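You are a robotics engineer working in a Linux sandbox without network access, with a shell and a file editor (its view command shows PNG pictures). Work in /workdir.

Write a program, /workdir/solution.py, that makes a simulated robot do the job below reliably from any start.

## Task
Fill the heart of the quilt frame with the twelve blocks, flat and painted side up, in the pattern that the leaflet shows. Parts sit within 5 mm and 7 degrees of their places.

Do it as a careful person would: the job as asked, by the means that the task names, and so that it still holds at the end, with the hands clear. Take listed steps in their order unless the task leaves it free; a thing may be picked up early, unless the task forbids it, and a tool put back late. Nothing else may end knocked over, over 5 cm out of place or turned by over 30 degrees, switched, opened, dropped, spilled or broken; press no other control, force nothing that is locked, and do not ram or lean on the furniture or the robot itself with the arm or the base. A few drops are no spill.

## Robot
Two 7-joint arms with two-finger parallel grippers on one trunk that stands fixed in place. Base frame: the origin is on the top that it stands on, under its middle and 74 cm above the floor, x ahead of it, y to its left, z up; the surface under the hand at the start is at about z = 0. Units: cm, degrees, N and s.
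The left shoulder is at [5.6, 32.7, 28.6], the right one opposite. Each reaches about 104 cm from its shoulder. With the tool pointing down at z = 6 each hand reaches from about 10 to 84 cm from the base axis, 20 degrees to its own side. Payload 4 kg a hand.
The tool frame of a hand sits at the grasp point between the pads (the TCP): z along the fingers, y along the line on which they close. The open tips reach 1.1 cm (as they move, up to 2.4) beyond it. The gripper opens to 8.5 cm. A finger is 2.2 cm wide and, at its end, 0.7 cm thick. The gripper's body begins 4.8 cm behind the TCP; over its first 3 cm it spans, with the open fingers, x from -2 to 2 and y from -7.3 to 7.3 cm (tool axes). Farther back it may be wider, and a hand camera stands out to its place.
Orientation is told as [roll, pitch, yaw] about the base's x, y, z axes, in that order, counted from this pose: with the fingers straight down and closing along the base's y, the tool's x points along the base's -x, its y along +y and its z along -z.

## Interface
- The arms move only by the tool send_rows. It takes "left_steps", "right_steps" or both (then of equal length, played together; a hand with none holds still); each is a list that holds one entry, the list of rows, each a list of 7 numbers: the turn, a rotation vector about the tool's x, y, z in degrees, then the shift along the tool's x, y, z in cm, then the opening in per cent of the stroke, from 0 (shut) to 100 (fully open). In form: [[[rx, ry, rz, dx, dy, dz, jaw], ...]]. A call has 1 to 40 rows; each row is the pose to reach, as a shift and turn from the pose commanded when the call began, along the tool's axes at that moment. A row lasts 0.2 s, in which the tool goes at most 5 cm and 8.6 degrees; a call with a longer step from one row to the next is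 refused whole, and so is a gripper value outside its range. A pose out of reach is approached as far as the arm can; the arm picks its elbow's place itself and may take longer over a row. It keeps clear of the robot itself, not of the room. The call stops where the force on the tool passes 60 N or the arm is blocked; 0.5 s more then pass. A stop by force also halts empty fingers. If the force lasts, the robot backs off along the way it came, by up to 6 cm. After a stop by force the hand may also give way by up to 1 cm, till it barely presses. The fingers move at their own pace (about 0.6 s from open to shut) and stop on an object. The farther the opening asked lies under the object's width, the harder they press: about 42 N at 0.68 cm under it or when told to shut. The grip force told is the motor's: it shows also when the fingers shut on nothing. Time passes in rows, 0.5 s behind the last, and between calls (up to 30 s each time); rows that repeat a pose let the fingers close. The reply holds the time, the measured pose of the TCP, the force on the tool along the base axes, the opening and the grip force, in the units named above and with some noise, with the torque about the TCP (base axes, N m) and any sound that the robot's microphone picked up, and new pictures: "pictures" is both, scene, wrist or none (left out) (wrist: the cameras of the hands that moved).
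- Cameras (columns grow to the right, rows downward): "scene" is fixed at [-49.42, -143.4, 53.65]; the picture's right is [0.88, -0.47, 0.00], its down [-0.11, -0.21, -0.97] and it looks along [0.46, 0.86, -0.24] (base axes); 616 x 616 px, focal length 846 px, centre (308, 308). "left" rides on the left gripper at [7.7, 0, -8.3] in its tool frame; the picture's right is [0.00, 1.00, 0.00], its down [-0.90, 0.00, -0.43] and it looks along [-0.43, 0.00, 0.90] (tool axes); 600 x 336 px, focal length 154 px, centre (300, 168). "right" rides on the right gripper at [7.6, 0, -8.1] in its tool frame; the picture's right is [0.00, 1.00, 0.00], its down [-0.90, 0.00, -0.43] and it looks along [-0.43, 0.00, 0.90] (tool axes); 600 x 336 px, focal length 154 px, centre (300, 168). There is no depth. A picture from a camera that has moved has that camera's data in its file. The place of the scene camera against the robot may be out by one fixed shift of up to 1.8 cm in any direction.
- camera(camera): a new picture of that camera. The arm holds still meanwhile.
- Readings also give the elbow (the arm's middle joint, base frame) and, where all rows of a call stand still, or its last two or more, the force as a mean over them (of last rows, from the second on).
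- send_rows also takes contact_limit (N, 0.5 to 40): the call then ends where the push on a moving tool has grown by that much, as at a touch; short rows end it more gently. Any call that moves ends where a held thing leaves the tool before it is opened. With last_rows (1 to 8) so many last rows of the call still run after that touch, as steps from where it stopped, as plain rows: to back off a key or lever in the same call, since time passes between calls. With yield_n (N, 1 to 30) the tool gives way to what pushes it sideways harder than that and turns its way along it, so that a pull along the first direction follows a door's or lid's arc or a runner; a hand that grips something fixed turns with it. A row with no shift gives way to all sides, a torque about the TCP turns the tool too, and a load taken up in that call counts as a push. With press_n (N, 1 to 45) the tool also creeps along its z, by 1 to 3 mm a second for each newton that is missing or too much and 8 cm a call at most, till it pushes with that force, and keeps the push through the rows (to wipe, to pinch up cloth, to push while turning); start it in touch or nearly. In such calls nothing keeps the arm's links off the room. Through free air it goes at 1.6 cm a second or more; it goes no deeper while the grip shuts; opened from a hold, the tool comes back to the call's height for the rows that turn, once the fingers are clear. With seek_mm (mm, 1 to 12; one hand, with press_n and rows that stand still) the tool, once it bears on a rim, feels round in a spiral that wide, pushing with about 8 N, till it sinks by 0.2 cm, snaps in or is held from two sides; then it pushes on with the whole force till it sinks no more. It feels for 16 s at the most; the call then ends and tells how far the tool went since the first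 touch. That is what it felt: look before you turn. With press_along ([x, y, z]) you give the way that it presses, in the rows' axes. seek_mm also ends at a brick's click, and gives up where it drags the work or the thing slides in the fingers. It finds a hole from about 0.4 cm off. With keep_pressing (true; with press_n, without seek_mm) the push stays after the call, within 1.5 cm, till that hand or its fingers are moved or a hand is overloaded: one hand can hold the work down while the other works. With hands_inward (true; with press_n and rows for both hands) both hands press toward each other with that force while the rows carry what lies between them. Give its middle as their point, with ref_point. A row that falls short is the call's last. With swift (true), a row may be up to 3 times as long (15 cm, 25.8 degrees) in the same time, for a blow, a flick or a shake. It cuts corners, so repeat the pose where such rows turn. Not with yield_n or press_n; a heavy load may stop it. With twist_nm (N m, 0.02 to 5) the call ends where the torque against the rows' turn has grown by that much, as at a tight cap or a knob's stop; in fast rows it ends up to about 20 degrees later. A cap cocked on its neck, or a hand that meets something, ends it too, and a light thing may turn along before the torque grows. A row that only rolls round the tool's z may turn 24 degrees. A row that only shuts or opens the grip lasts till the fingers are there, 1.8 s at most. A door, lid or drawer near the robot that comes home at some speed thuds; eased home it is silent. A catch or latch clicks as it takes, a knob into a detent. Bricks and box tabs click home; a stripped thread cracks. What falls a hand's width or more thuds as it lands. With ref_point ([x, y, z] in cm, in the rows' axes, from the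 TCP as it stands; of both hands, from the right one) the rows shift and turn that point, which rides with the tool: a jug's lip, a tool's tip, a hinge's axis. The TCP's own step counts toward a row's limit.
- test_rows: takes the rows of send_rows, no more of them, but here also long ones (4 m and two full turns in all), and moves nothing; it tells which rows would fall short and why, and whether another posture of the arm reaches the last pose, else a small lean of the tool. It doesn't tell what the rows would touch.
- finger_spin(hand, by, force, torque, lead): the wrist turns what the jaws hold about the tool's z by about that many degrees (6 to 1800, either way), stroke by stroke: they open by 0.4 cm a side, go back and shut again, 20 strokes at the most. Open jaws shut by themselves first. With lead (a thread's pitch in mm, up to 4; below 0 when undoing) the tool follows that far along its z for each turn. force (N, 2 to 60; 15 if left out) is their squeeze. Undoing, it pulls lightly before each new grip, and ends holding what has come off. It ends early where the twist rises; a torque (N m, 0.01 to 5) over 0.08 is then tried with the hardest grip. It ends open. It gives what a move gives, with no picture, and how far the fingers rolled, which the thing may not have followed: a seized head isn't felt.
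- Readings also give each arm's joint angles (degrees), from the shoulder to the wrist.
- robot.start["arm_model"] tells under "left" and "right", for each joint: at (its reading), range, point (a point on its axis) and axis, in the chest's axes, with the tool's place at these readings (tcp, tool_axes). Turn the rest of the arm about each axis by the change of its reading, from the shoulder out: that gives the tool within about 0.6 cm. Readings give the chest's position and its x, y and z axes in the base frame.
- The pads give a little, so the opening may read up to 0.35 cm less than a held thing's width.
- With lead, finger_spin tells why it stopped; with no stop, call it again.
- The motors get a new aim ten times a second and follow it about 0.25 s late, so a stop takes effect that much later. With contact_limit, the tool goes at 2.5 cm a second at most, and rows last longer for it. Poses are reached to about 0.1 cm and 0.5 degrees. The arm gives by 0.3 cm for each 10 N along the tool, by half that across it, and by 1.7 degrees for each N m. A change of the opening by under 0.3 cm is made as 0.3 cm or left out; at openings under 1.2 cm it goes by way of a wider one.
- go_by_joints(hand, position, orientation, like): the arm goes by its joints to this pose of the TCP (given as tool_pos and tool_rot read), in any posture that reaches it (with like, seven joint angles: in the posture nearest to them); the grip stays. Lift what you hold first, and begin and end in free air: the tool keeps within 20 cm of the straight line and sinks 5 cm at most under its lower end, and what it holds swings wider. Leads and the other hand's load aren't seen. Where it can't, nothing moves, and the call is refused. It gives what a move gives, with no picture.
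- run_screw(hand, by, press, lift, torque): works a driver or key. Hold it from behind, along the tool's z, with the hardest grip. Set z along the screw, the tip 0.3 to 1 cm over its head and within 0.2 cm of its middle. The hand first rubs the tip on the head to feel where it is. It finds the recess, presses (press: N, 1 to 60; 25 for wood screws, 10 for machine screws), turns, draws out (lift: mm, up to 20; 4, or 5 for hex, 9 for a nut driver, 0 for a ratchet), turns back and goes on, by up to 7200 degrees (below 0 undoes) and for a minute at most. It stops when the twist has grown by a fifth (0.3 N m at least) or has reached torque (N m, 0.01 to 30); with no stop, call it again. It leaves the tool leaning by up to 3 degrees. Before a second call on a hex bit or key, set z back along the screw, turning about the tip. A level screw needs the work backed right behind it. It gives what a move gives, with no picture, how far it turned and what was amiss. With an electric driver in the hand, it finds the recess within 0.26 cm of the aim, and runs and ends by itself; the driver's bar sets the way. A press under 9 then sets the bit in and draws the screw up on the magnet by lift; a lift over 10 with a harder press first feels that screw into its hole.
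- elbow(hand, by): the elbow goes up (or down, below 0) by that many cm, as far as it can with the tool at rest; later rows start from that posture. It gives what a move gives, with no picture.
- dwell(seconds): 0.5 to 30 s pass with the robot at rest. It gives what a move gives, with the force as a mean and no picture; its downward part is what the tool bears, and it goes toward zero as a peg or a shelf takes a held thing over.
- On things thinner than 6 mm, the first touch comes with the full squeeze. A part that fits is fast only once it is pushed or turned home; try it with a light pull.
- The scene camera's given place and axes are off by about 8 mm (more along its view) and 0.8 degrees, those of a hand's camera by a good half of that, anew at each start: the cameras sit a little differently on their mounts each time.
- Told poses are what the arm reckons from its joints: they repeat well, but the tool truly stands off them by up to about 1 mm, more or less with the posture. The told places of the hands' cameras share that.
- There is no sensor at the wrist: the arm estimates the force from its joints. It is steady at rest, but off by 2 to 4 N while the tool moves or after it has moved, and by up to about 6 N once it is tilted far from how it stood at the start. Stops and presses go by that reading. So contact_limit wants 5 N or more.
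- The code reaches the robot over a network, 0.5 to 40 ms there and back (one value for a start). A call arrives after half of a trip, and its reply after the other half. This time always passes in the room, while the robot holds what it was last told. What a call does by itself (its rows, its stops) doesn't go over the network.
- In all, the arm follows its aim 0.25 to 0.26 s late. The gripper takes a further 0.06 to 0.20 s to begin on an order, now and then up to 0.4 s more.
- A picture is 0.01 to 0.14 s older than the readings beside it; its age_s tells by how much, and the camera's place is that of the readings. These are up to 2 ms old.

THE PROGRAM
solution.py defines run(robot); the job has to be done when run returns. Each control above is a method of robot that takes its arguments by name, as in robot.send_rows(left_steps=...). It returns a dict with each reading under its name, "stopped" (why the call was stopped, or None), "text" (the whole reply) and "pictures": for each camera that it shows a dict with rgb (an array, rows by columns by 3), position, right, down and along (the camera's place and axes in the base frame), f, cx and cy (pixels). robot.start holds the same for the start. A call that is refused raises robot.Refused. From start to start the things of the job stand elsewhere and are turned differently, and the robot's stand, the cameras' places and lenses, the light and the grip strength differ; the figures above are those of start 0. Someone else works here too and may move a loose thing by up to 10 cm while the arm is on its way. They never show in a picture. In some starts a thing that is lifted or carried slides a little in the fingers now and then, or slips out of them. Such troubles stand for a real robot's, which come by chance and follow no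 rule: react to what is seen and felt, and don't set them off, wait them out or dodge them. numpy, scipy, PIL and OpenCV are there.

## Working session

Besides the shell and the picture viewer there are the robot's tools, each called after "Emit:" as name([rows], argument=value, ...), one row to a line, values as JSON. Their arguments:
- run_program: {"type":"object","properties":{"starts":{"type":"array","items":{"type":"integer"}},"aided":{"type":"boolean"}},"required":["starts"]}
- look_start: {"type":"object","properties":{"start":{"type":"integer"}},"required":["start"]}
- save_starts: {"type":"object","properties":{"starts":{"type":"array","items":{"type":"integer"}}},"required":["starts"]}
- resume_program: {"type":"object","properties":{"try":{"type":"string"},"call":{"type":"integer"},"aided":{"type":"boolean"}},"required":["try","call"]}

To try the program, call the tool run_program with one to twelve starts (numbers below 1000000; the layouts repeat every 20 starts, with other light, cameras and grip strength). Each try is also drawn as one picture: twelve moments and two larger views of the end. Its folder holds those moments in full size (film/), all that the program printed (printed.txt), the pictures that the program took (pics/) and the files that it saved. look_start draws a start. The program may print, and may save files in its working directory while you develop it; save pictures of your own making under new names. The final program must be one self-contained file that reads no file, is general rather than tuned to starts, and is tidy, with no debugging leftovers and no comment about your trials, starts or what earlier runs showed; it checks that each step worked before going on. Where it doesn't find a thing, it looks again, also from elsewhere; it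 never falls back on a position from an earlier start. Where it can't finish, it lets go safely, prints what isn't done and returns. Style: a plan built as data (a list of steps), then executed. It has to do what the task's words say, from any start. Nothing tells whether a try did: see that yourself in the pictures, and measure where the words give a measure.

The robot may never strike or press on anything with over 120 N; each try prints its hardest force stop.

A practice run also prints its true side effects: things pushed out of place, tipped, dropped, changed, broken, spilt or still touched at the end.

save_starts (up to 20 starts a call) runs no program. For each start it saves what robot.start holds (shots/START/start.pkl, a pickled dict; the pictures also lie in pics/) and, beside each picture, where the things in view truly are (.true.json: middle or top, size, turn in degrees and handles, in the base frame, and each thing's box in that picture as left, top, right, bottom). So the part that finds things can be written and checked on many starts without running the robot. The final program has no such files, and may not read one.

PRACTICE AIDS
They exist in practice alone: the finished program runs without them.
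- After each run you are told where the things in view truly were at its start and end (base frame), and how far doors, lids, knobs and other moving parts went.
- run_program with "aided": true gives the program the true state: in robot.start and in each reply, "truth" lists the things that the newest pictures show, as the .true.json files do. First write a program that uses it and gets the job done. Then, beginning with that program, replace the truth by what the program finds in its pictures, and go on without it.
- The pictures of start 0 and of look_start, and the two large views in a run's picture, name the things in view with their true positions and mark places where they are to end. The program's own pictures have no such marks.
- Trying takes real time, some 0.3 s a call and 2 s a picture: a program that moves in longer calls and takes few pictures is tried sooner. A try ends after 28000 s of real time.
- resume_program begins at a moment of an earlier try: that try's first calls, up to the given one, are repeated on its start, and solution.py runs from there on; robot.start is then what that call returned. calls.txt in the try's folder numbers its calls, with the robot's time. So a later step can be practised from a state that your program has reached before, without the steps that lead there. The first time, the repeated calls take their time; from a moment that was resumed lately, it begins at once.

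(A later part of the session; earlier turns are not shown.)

View /workdir/tmp/m0.png

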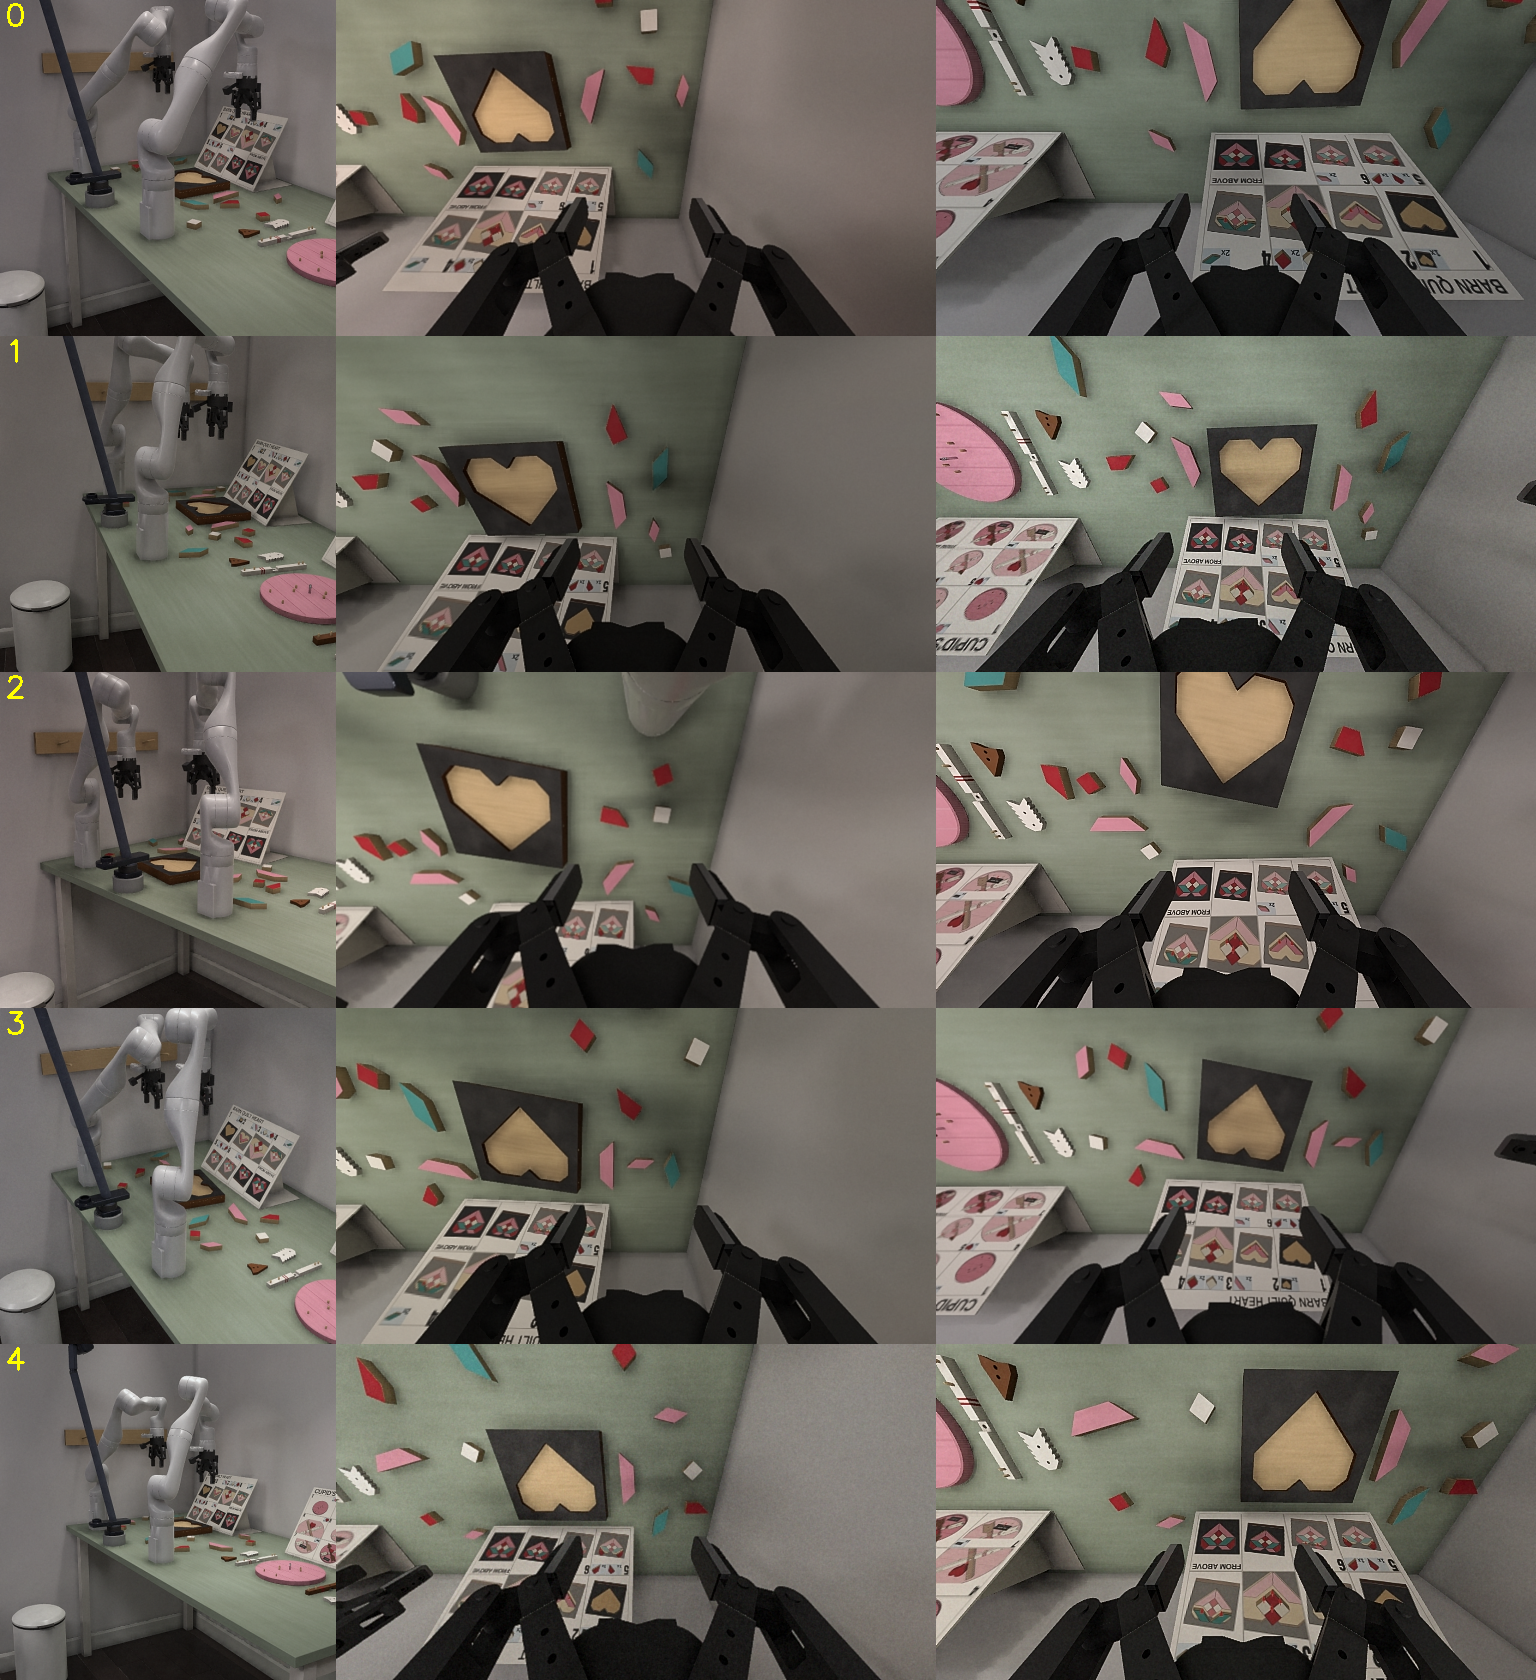

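View /workdir/tmp/m1.png

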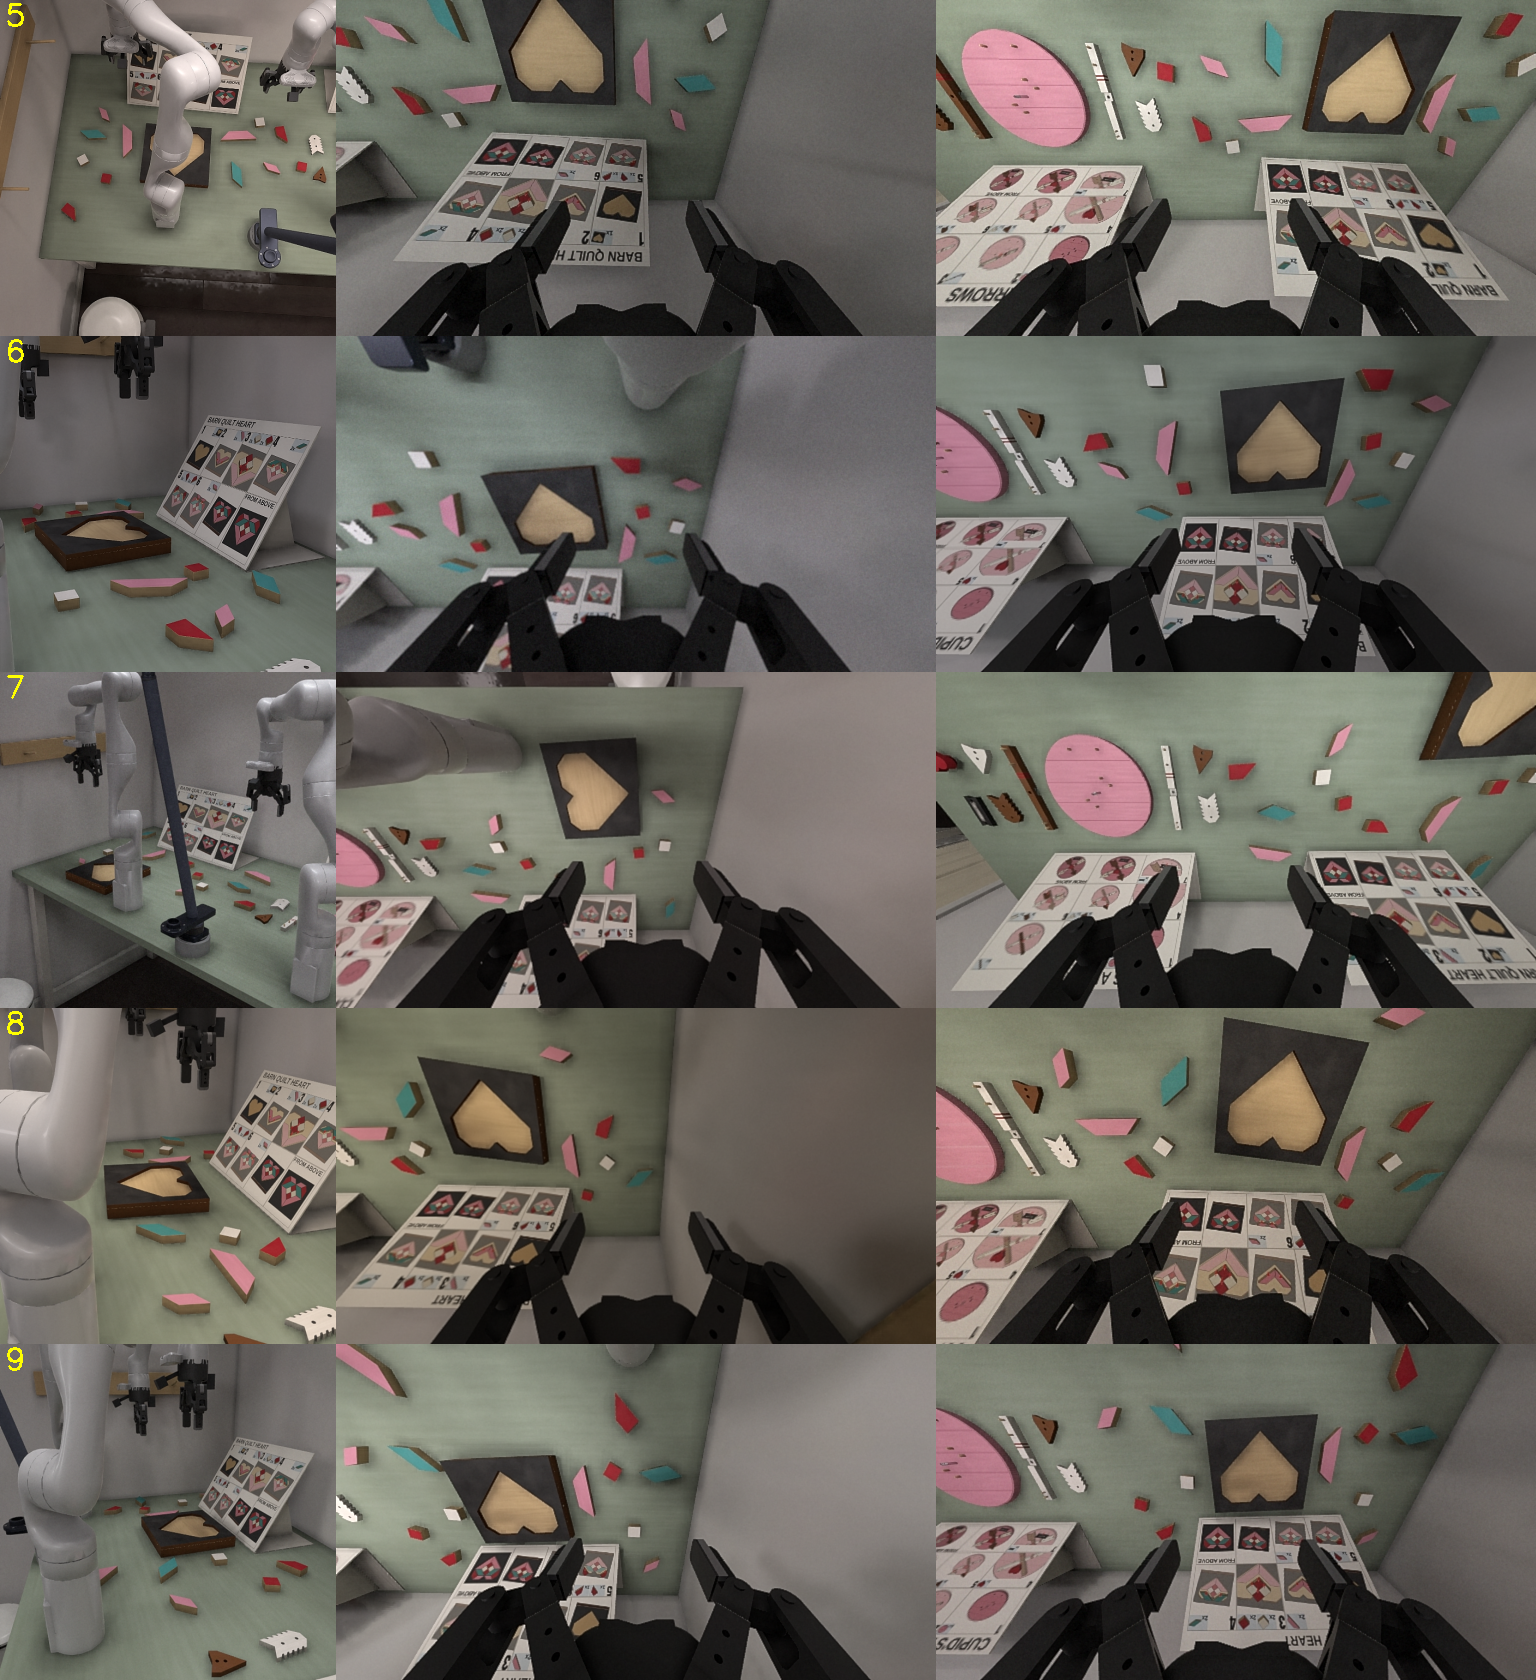

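View /workdir/tmp/m2.png

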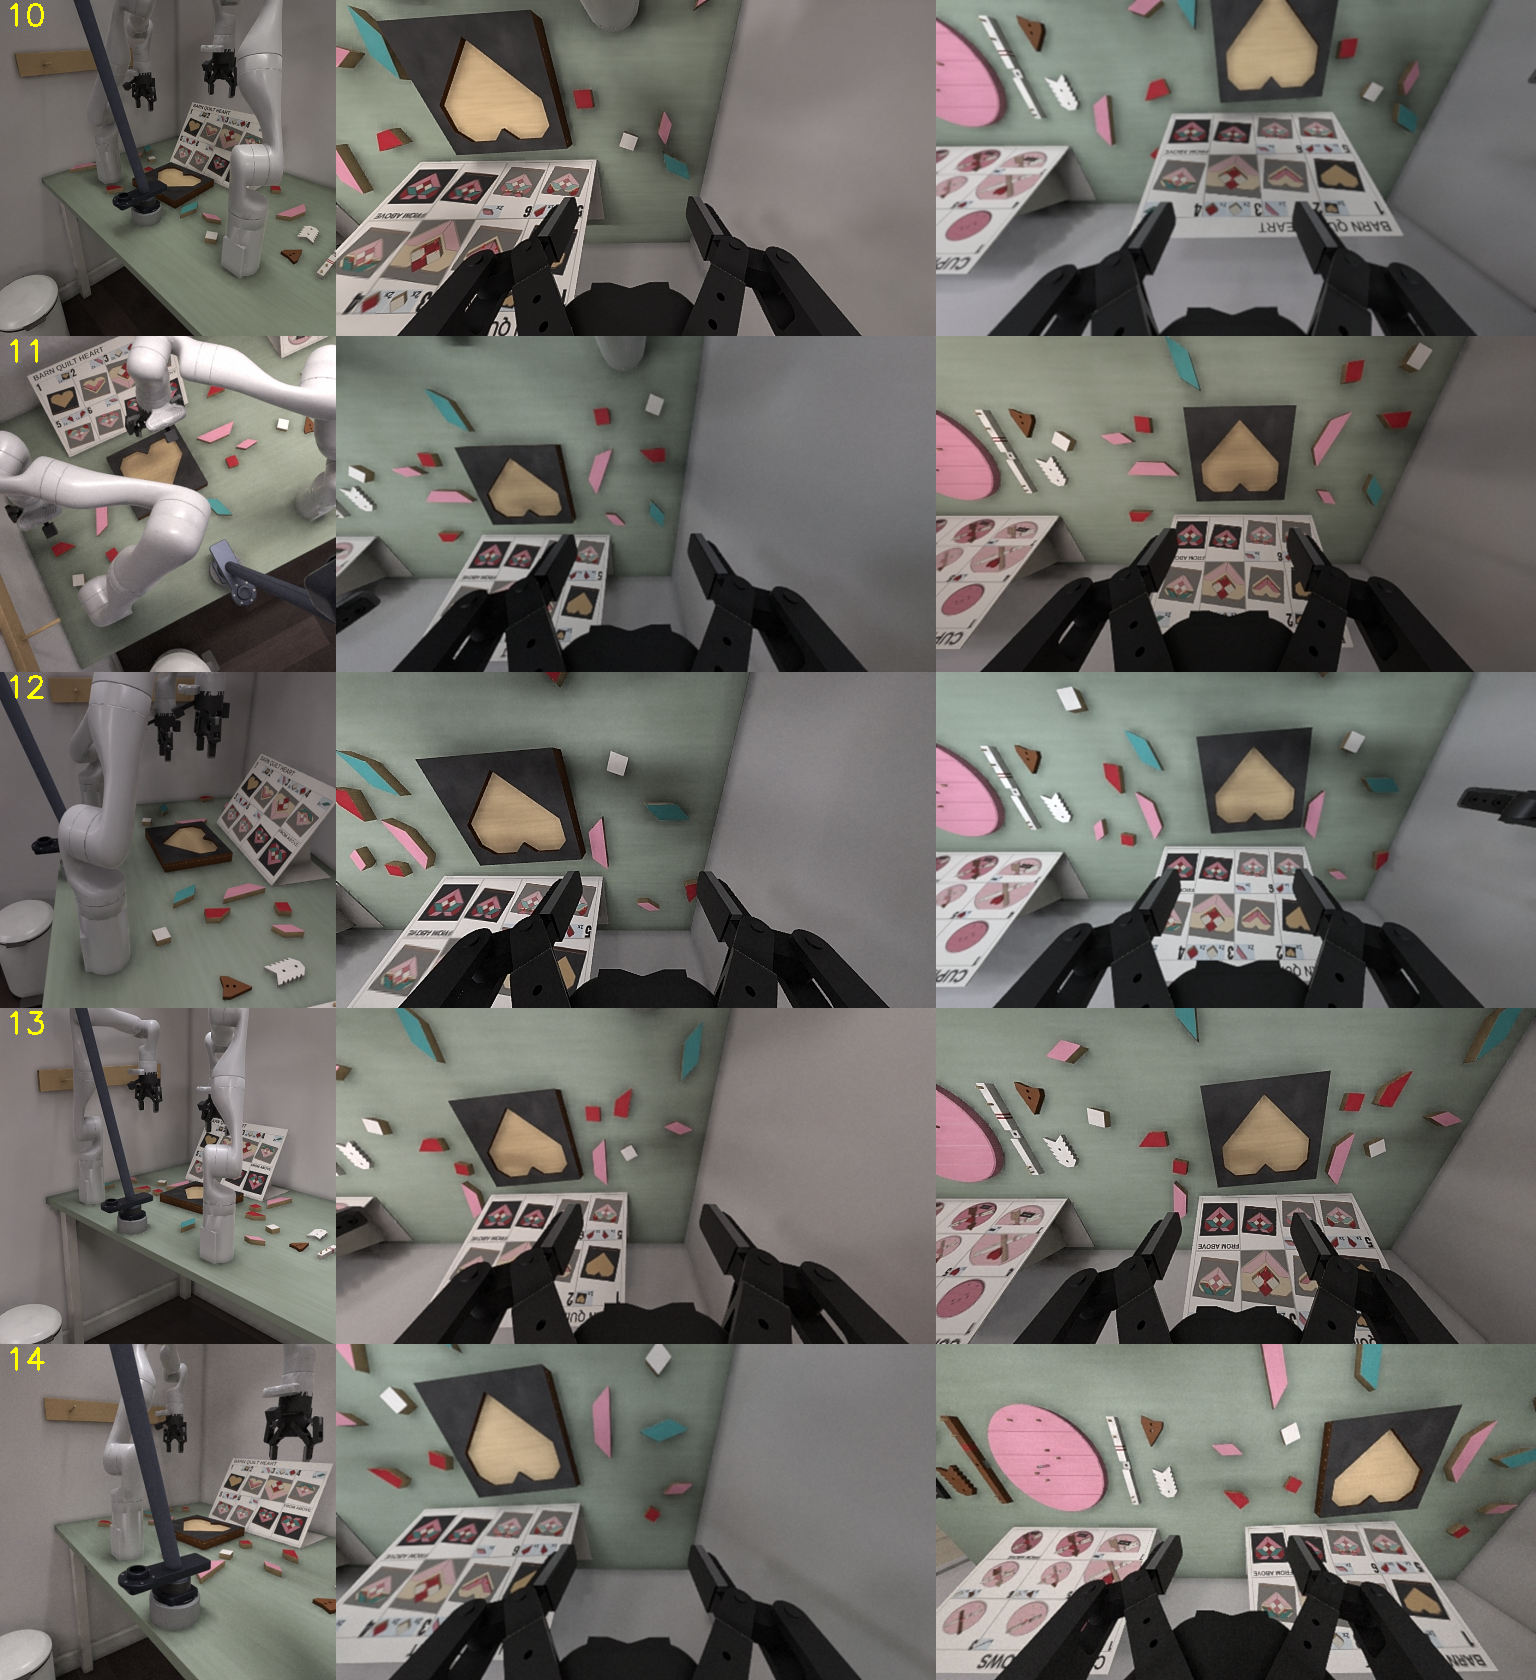

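View /workdir/tmp/m3.png

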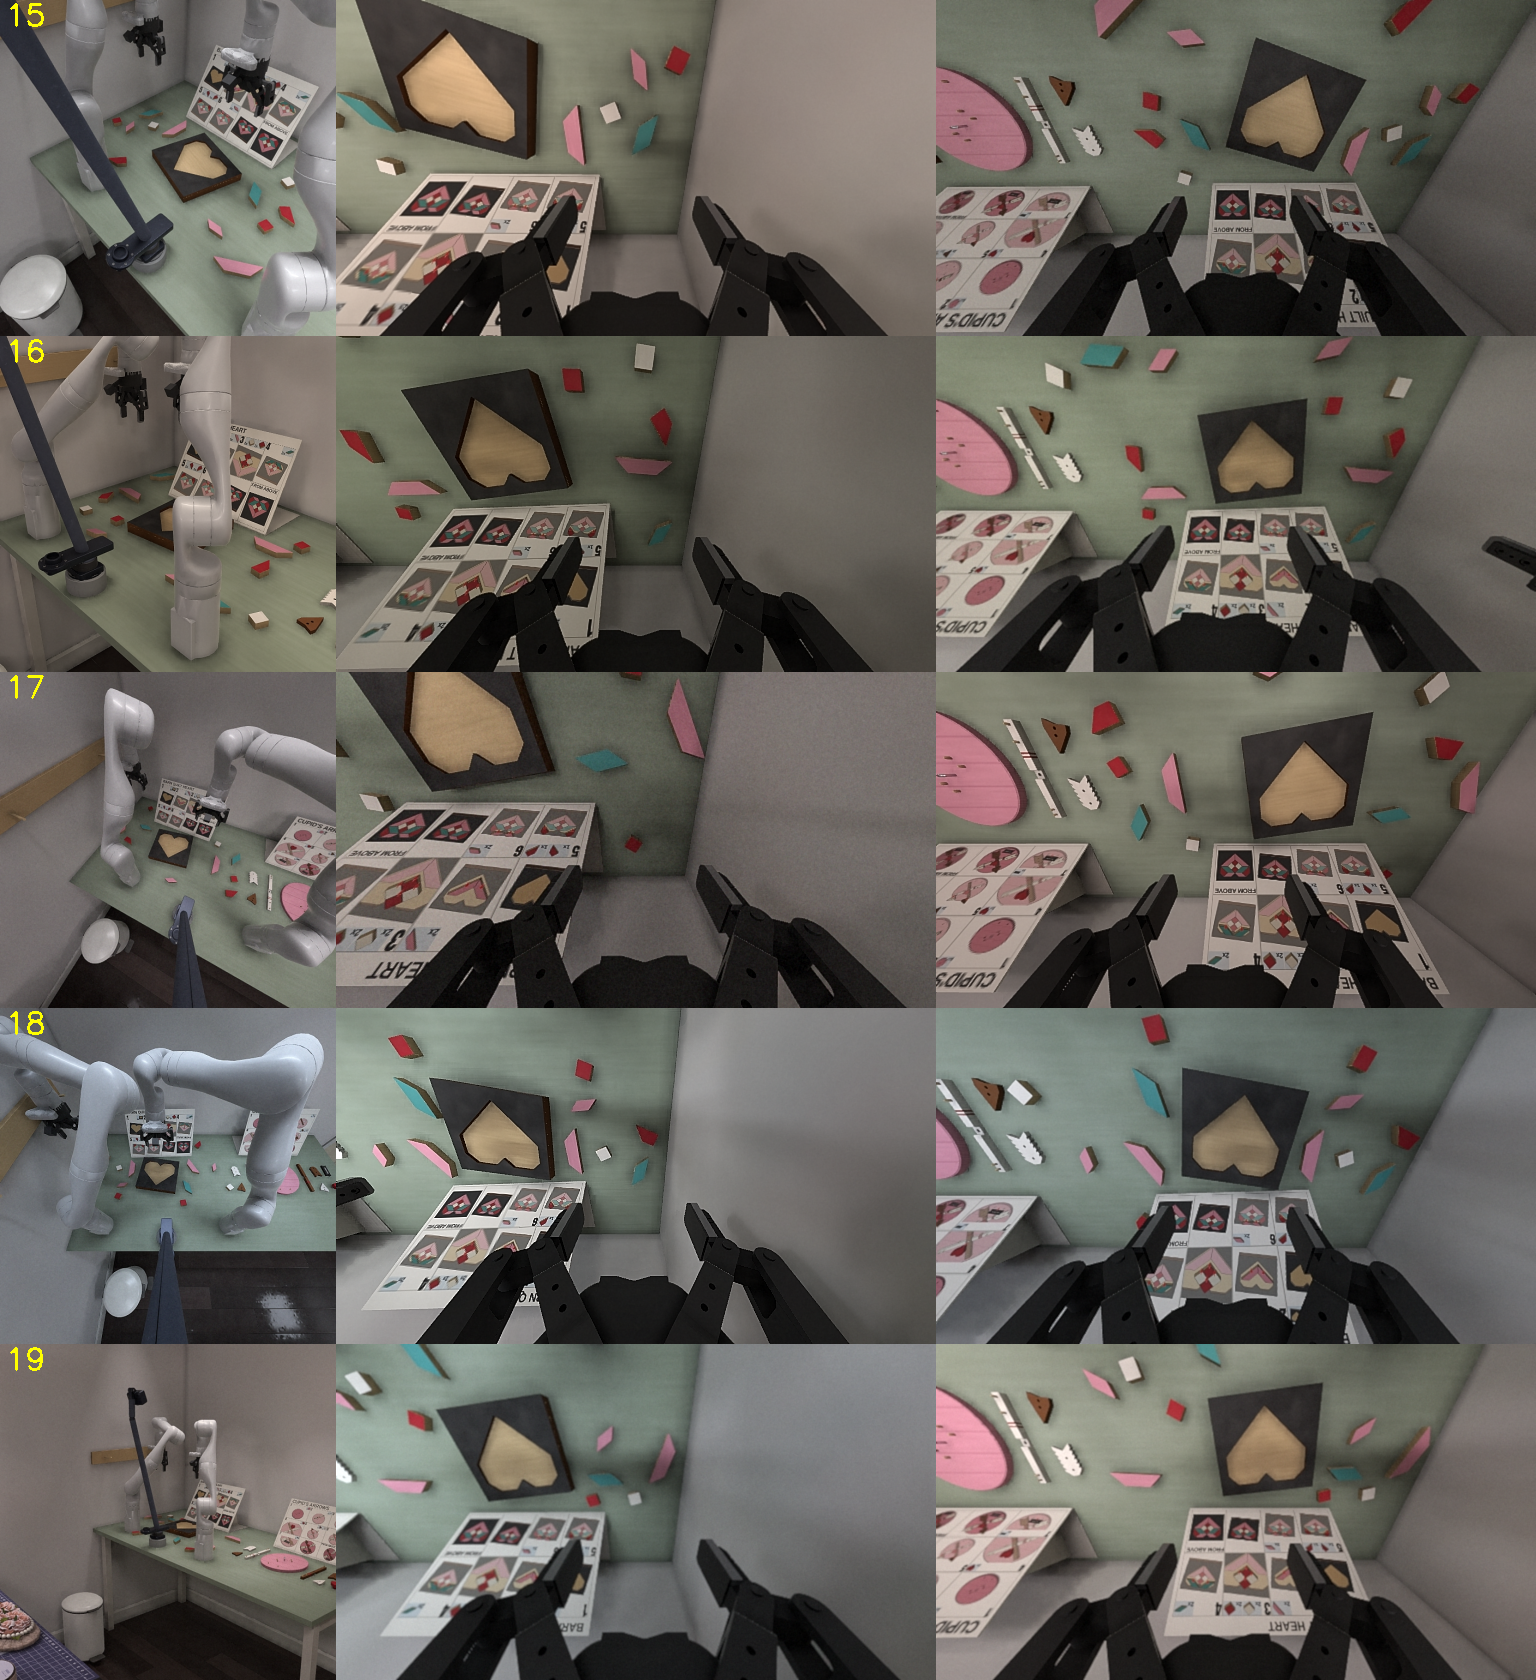

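```bash
cd /workdir; cat > motion0.py <<'E'
import numpy as np, pickle
from scipy.spatial.transform import Rotation as Rot
R0=np.diag([-1.,1,-1])
def rpy(r,p,y): return Rot.from_euler('xyz',[r,p,y],degrees=True).as_matrix()@R0
class Arm:
    def __init__(s,robot,side):
        s.robot=robot; s.side=side; s.jaw=100.
        s.sync(robot.start)
    def sync(s,r):
        s.p=np.array(r[s.side+'_tool_pos']); s.R=rpy(*r[s.side+'_tool_rot'])
    def rows(s,ways,step=4.5,turn=8):
        rows=[]; p,R=s.p,s.R
        for q,Q,j in ways:
            rv=Rot.from_matrix(R.T@Q).as_rotvec()
            n=max(1,int(np.ceil(max(np.linalg.norm(q-p)/step,np.degrees(np.linalg.norm(rv))/turn))))
            for i in range(1,n+1):
                t=i/n; Rt=R@Rot.from_rotvec(rv*t).as_matrix(); pt=p+(q-p)*t
                rows.append([*np.degrees(Rot.from_matrix(s.R.T@Rt).as_rotvec()),*(s.R.T@(pt-s.p)),j])
            p,R=q,Q
        return [[float(x) for x in r] for r in rows]
    def go(s,p,R=None,jaw=None,step=4.5,hold=0,**kw):
        p=np.array(p,float); R=s.R if R is None else R
        if jaw is not None: s.jaw=jaw
        rows=s.rows([(p,R,s.jaw)],step); rows+=[rows[-1]]*hold
        r=s.robot.send_rows(**{s.side+'_steps':[rows]},**kw)
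        s.p,s.R=p,R
        if r['stopped']: s.sync(r)
        print(s.side,np.round(p,2),'->',r[s.side+'_tool_pos'],r[s.side+'_tool_rot'],r[s.side+'_wrist_force'],r[s.side+'_gripper_width'],r[s.side+'_gripper_force'],r[s.side+'_joint angles'],r['stopped'],'t',r['time'])
        return r
E
cat motion0.py > solution.py; cat >> solution.py <<'E'
def run(robot):
    log=[]
    print(robot.start.get('truth'))
    A=Arm(robot,'right')
    A.go([45,-9,28])
    for y in (-10,0,10,20):
        for x,z in ((57,24),(51,14)):
            r=A.go([x,y,z],rpy(0,-55,0),pictures='wrist',hold=1); log.append(r)
    print(r['text'])
    A.go([42,3,22],rpy(0,-20,0),pictures='wrist',hold=1)
    for p,pi in (([44,3,14],0),([40,3,12],25),([42,3,8],0)):
        r=A.go(p,rpy(0,pi,0),pictures='wrist',hold=1); log.append(r)
    A.go([42,3,22],rpy(0,0,0))
    for p in ([44,-18,12],[44,-22,7],[30,-19,8]):
        r=A.go(p,rpy(0,0,0),pictures='wrist',hold=1); log.append(r)
    print(robot.test_rows(right_steps=[[[0,0,170,0,0,0,100],[0,0,-170,0,0,0,100],[0,0,0,-80,0,0,100]]]))
    pickle.dump(log,open('log.pkl','wb'))
E
```

```text
(no output)
```

Emit:
run_program(starts=[0], aided=true)

```text
start 0: the program ran to its end; ended at 27 s after 18 calls; force stops 0; side effects: none; picture: runs/002_start0/film.png
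truly, at the start (base frame, cm): quilt frame middle [36.8, 2.9, 1.8], turned -88.0 degrees; pink long wedge block middle [40.2, -15.9, 0.9], turned 13.0 degrees; pink long wedge block middle [34.0, 22.7, 0.9], turned 159.0 degrees; teal wide slant block middle [52.4, 36.6, 0.9], turned 41.0 degrees; teal wide slant block middle [26.5, -18.8, 0.9], turned -70.0 degrees; red short wedge block middle [37.1, -23.8, 0.9], turned -27.0 degrees; red short wedge block middle [29.7, 34.6, 0.9], turned -95.0 degrees; pink slim slant block middle [55.4, -27.1, 0.9], turned -117.0 degrees; pink slim slant block middle [33.0, 45.0, 0.9], turned 167.0 degrees; red square block middle [15.7, 27.3, 0.9], turned 93.0 degrees; white square block middle [17.5, -33.8, 0.9], turned -64.0 degrees; white square block middle [20.0, 36.5, 0.9], turned -176.0 degrees; red square block middle [39.5, -38.6, 0.9], turned 79.0 degrees; leaflet middle [63.2, 5.5, 13.3], turned -90.0 degrees
truly, at the end (base frame, cm): quilt frame middle [36.8, 2.9, 1.8], turned -88.0 degrees; pink long wedge block middle [40.2, -15.9, 0.9], turned 13.0 degrees; pink long wedge block middle [34.0, 22.7, 0.9], turned 159.0 degrees; teal wide slant block middle [52.4, 36.6, 0.9], turned 41.0 degrees; teal wide slant block middle [26.5, -18.8, 0.9], turned -70.0 degrees; red short wedge block middle [37.1, -23.8, 0.9], turned -27.0 degrees; red short wedge block middle [29.7, 34.6, 0.9], turned -95.0 degrees; pink slim slant block middle [55.4, -27.1, 0.9], turned -117.0 degrees; pink slim slant block middle [33.0, 45.0, 0.9], turned 167.0 degrees; red square block middle [15.7, 27.3, 0.9], turned 93.0 degrees; white square block middle [17.5, -33.8, 0.9], turned -64.0 degrees; white square block middle [20.0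, 36.5, 0.9], turned -176.0 degrees; red square block middle [39.5, -38.6, 0.9], turned 79.0 degrees; brown arrow head middle [28.9, -46.3, 0.5], turned -15.0 degrees; white arrow feather middle [40.0, -45.1, 0.5], turned 8.0 degrees; white arrow shaft middle [35.8, -54.0, 1.2], turned 0.0 degrees
t by 0.1 cm and 46.0 degrees; no clear posture reaches the last pose from here)', 'right hand would fall short': 'row 2, 3 (row 2: joint 6, 7 at its end (1 is at the shoulder); short by 0.1 cm and 46.0 degrees; no clear posture reaches the last pose from here)', 'truth': [{'name': 'quilt frame', 'centre': [36.8, 2.9, 1.8], 'size': [24.0, 22.0, 3.5], 'yaw': -88.0, 'tilt': 0, 'foot_top_z': [0.0, 3.5]}, {'name': 'pink long wedge block', 'centre': [40.2, -15.9, 0.9], 'size': [13.1, 3.3, 1.8], 'yaw': 13.0, 'tilt': 0, 'foot_top_z': [0.0, 1.8]}, {'name': 'pink long wedge block', 'centre': [34.0, 22.7, 0.9], 'size': [13.1, 3.3, 1.8], 'yaw': 159.0, 'tilt': 0, 'foot_top_z': [0.0, 1.8]}, {'name': 'teal wide slant block', 'centre': [52.4, 36.6, 0.9], 'size': [9.7, 3.3, 1.8], 'yaw': 41.0, 'tilt': 0, 'foot_top_z': [0.0, 1.8]}, {'name': 'teal wide slant block', 'centre': [26.5, -18.8, 0.9], 'size': [9.7, 3.3, 1.8], 'yaw': -70.0, 'tilt': 0, 'foot_top_z': [0.0, 1.8]}, {'name': 'red short wedge block', 'centre': [37.1, -23.8, 0.9], 'size': [6.5, 3.3, 1.8], 'yaw': -27.0, 'tilt': 0, 'foot_top_z': [0.0, 1.8]}, {'name': 'red short wedge block', 'centre': [29.7, 34.6, 0.9], 'size': [6.5, 3.3, 1.8], 'yaw': -95.0, 'tilt': 0, 'foot_top_z': [0.0, 1.8]}, {'name': 'pink slim slant block', 'centre': [55.4, -27.1, 0.9], 'size': [6.7, 2.3, 1.8], 'yaw': -117.0, 'tilt': 0, 'foot_top_z': [0.0, 1.8]}, {'name': 'pink slim slant block', 'centre': [33.0, 45.0, 0.9], 'size': [6.7, 2.3, 1.8], 'yaw': 167.0, 'tilt': 0,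 'foot_top_z': [0.0, 1.8]}, {'name': 'red square block', 'centre': [15.7, 27.3, 0.9], 'size': [3.3, 3.3, 1.8], 'yaw': 93.0, 'tilt': 0, 'foot_top_z': [0.0, 1.8]}, {'name': 'white square block', 'centre': [17.5, -33.8, 0.9], 'size': [3.3, 3.3, 1.8], 'yaw': -64.0, 'tilt': 0, 'foot_top_z': [0.0, 1.8]}, {'name': 'white square block', 'centre': [20.0, 36.5, 0.9], 'size': [3.3, 3.3, 1.8], 'yaw': -176.0, 'tilt': 0, 'foot_top_z': [0.0, 1.8]}, {'name': 'red square block', 'centre': [39.5, -38.6, 0.9], 'size': [3.3, 3.3, 1.8], 'yaw': 79.0, 'tilt': 0, 'foot_top_z': [0.0, 1.8]}, {'name': 'brown arrow head', 'centre': [28.9, -46.3, 0.5], 'size': [5.8, 4.4, 1.0], 'yaw': -15.0, 'tilt': 0, 'foot_top_z': [0.0, 1.0]}, {'name': 'white arrow feather', 'centre': [40.0, -45.1, 0.5], 'size': [7.6, 4.4, 1.0], 'yaw': 8.0, 'tilt': 0, 'foot_top_z': [0.0, 1.0]}, {'name': 'white arrow shaft', 'centre': [35.8, -54.0, 1.2], 'size': [20.0, 1.6, 2.3], 'yaw': 0.0, 'tilt': 0, 'foot_top_z': [0.0, 2.3]}], 'pictures': {}}
```

```bash
cd /workdir; ls runs/002_start0 runs/002_start0/*/; cut -c1-330 runs/002_start0/printed.txt; cat runs/002_start0/calls.txt | cut -c1-200
```

```text
runs/002_start0:
calls.txt
film
film.png
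log.pkl
pics
printed.txt
solution.py

runs/002_start0/film/:
00_0s.png
01_0s.png
02_5s.png
03_5s.png
04_11s.png
05_11s.png
06_16s.png
07_16s.png
08_22s.png
09_22s.png
10_27s.png
11_27s.png

runs/002_start0/pics/:
000_left.json
000_left.png
000_right.json
000_right.png
000_scene.json
000_scene.png
002_right.json
002_right.png
003_right.json
003_right.png
005_right.json
005_right.png
006_right.json
006_right.png
007_right.json
007_right.png
008_right.json
008_right.png
010_right.json
010_right.png
011_right.json
011_right.png
012_right.json
012_right.png
014_right.json
014_right.png
015_right.json
015_right.png
016_right.json
016_right.png
019_right.json
019_right.png
020_right.json
020_right.png
021_right.json
021_right.png
[{'name': 'quilt frame', 'centre': [36.8, 2.9, 1.8], 'size': [24.0, 22.0, 3.5], 'yaw': -88.0, 'tilt': 0, 'foot_top_z': [0.0, 3.5]}, {'name': 'pink long wedge block', 'centre': [40.2, -15.9, 0.9], 'size': [13.1, 3.3, 1.8], 'yaw': 13.0, 'tilt': 0, 'foot_top_z': [0.0, 1.8]}, {'name': 'pink long wedge block', 'centre': [34.0, 22.7, 
right [45. -9. 28.] -> [45.0, -9.04, 27.99] [0.0, -0.4, 0.0] [0.3, 0.8, 0.1] 8.52 0.0 [8.6, 25.5, -35.2, 83.8, 15.1, 75.1, 135.1] None t 0.9
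right [ 57. -10.  24.] -> [57.0, -10.04, 24.0] [0.1, -55.1, 0.0] [-3.1, -1.3, -2.7] 8.52 0.2 [34.3, 23.3, -9.6, 121.7, 106.8, 38.5, 44.1] None t 3.7
right [ 51. -10.  14.] -> [51.02, -10.0, 14.02] [0.1, -55.1, -0.1] [-3.1, -1.1, -1.2] 8.52 0.0 [38.9, 37.1, -14.0, 133.5, 121.6, 55.9, 15.9] None t 5.1
right [57.  0. 24.] -> [56.96, 0.05, 24.01] [0.1, -55.0, -0.1] [-3.0, -2.2, -2.3] 8.52 0.0 [42.7, 30.6, -13.3, 108.0, 92.1, 46.7, 54.7] None t 6.6
right [51.  0. 14.] -> [50.97, 0.05, 14.0] [0.1, -55.1, 0.0] [-2.9, -1.9, -2.1] 8.52 0.0 [49.6, 40.8, -13.4, 118.4, 105.3, 54.7, 28.4] None t 7.9
right [57. 10. 24.] -> [56.93, 10.03, 24.03] [0.0, -55.0, -0.1] [-3.3, -0.5, -2.5] 8.52 0.0 [49.4, 39.2, -15.7, 91.2, 83.3, 54.5, 64.0] None t 9.4
right [51. 10. 14.] -> [50.95, 9.95, 13.96] [0.0, -55.1, 0.0] [-3.3, -0.6, -1.8] 8.52 0.1 [56.8, 46.7, -13.2, 101.0, 92.8, 56.6, 41.7] None t 10.7
right [57. 20. 24.] -> [56.98, 20.0, 24.02] [0.0, -55.0, -0.1] [-4.3, -1.4, -1.3] 8.52 0.0 [44.3, 55.5, -43.6, 69.4, 94.8, 76.6, 73.4] None t 13.2
right [51. 20. 14.] -> [50.95, 20.0, 14.02] [0.1, -55.2, -0.1] [-3.7, -0.7, -2.5] 8.52 0.2 [49.2, 61.3, -40.5, 79.4, 99.4, 78.0, 56.0] None t 14.5
time: 14.5
left_tool_pos: [42.17, 34.34, 33.95]
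left_tool_rot: [0.1, -0.1, -0.1]
left_wrist_force: [0.0, -0.1, 0.0]
left_moment: [0.02, 0.01, 0.01]
left_gripper_width: 8.52
left_gripper_force: 0.1
left_joint angles: [-129.5, -44.5, -69.5, 91.4, -42.4, 103.0, -124.5]
left_elbow: [24.3, 9.29, 58.2]
right_tool_pos: [50.95, 20.0, 14.02]
right_tool_rot: [0.1, -55.2, -0.1]
right_wrist_force: [-3.7, -0.7, -2.5]
right_moment: [-0.15, -0.92, 0.14]
right_gripper_width: 8.52
right_gripper_force: 0.2
right_joint angles: [49.2, 61.3, -40.5, 79.4, 99.4, 78.0, 56.0]
right_elbow: [30.5, -5.71, 49.21]
right joints allow a turn about the tool's z of: [250.0, -120.0]
chest position: [-0.0, 0.0, 28.57]
chest axes: [[1.0, 0.0, 0.0], [0.0, 1.0, 0.0], [0.0, 0.0, 1.0]]
right [42.  3. 22.] -> [41.97, 3.0, 21.97] [-0.1, -20.1, 0.2] [-1.7, 0.8, -0.9] 8.52 0.0 [14.9, 41.1, -67.7, 95.3, 60.9, 73.0, 82.5] None t 16.2
right [44.  3. 14.] -> [44.01, 2.92, 13.99] [0.1, 0.1, 0.0] [0.0, 0.4, 1.0] 8.52 0.2 [10.5, 56.8, -68.3, 83.3, 53.2, 75.8, 97.5] None t 17.5
right [40.  3. 12.] -> [39.98, 2.97, 12.0] [0.1, 25.0, 0.1] [0.8, -0.6, 0.3] 8.52 0.1 [10.2, 68.8, -70.9, 69.1, 39.1, 88.6, 108.7] None t 19.1
right [42.  3.  8.] -> [42.0, 2.97, 8.0] [-0.1, 0.0, 0.1] [-0.9, 0.5, 0.0] 8.52 0.0 [12.1, 59.8, -64.2, 89.8, 57.1, 68.1, 91.8] None t 20.6
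right [42.  3. 22.] -> [41.97, 2.95, 22.05] [0.0, 0.0, 0.1] [-1.4, -0.9, 0.7] 8.52 0.0 [10.8, 49.9, -71.7, 79.2, 46.9, 83.4, 99.4] None t 22.0
right [ 44. -18.  12.] -> [44.0, -18.09, 11.96] [0.0, 0.1, 0.1] [-1.4, 0.5, 0.1] 8.52 0.0 [-21.7, 52.1, -73.9, 107.9, 55.6, 66.6, 106.7] None t 24.0
right [ 44. -22.   7.] -> [44.0, -22.04, 6.99] [-0.1, 0.0, 0.1] [-1.7, -0.9, -0.2] 8.52 0.0 [-25.5, 55.5, -69.2, 113.2, 62.2, 60.6, 106.4] None t 25.1
right [ 30. -19.   8.] -> [30.04, -19.04, 8.0] [-0.1, 0.0, 0.1] [-0.8, -0.2, -0.7] 8.52 0.1 [-18.7, 46.0, -73.5, 133.7, 62.4, 51.2, 81.7] None t 26.6
{'stopped': None, 'text': 'right hand would fall short: row 2, 3 (row 2: joint 6, 7 at its end (1 is at the shoulder); short by 0.1 cm and 46.0 degrees; no clear posture reaches the last pose from here)', 'right hand would fall short': 'row 2, 3 (row 2: joint 6, 7 at its end (1 is at the shoulder); short by 0.1 cm and 46.0 degre
1 0.9 s send_rows
2 3.7 s send_rows
3 5.1 s send_rows
4 6.6 s send_rows
5 7.9 s send_rows
6 9.4 s send_rows
7 10.7 s send_rows
8 13.2 s send_rows
9 14.5 s send_rows
10 16.2 s send_rows
11 17.5 s send_rows
12 19.1 s send_rows
13 20.6 s send_rows
14 22.0 s send_rows
15 24.0 s send_rows
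16 25.1 s send_rows
17 26.6 s send_rows
18 26.6 s test_rows
```

View /workdir/runs/002_start0/film.png

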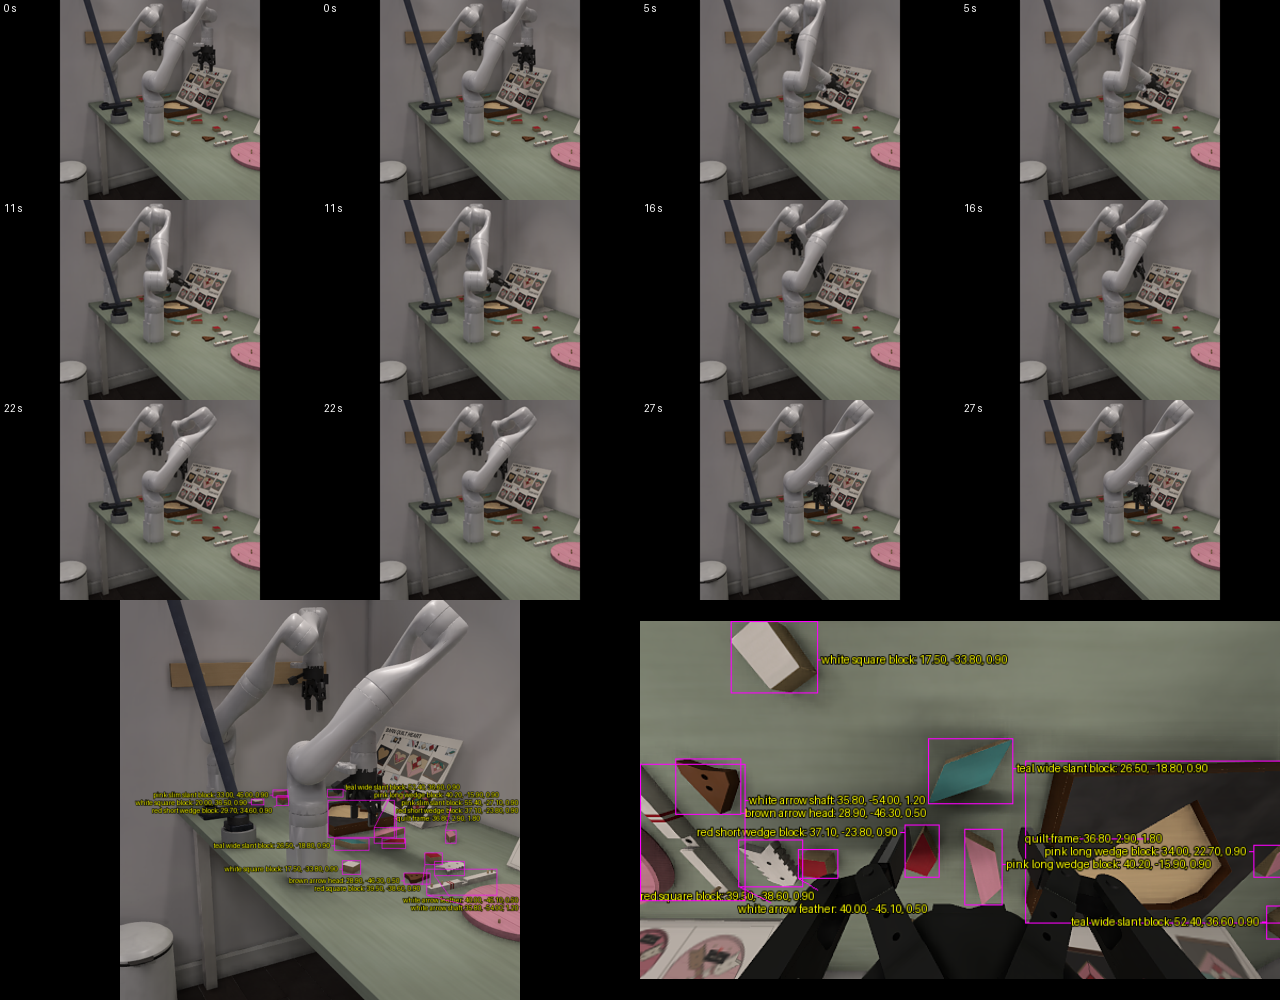

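```bash
cd /workdir; python3 -c "
import cv2,numpy as np,glob
fs=sorted(glob.glob('runs/002_start0/pics/*_right.png'))[1:]
ims=[cv2.imread(f) for f in fs]
a=[cv2.resize(i[::-1,::-1],None,fx=1.3,fy=1.3) for i in ims[:8]]
cv2.imwrite('tmp/a.png',np.vstack([np.hstack(a[i:i+2]) for i in range(0,8,2)]))
a=[cv2.resize(i,None,fx=1.4,fy=1.4) for i in ims[9:15]]
cv2.imwrite('tmp/b.png',np.vstack([np.hstack(a[i:i+2]) for i in range(0,6,2)]))
"
```

```text
(no output)
```

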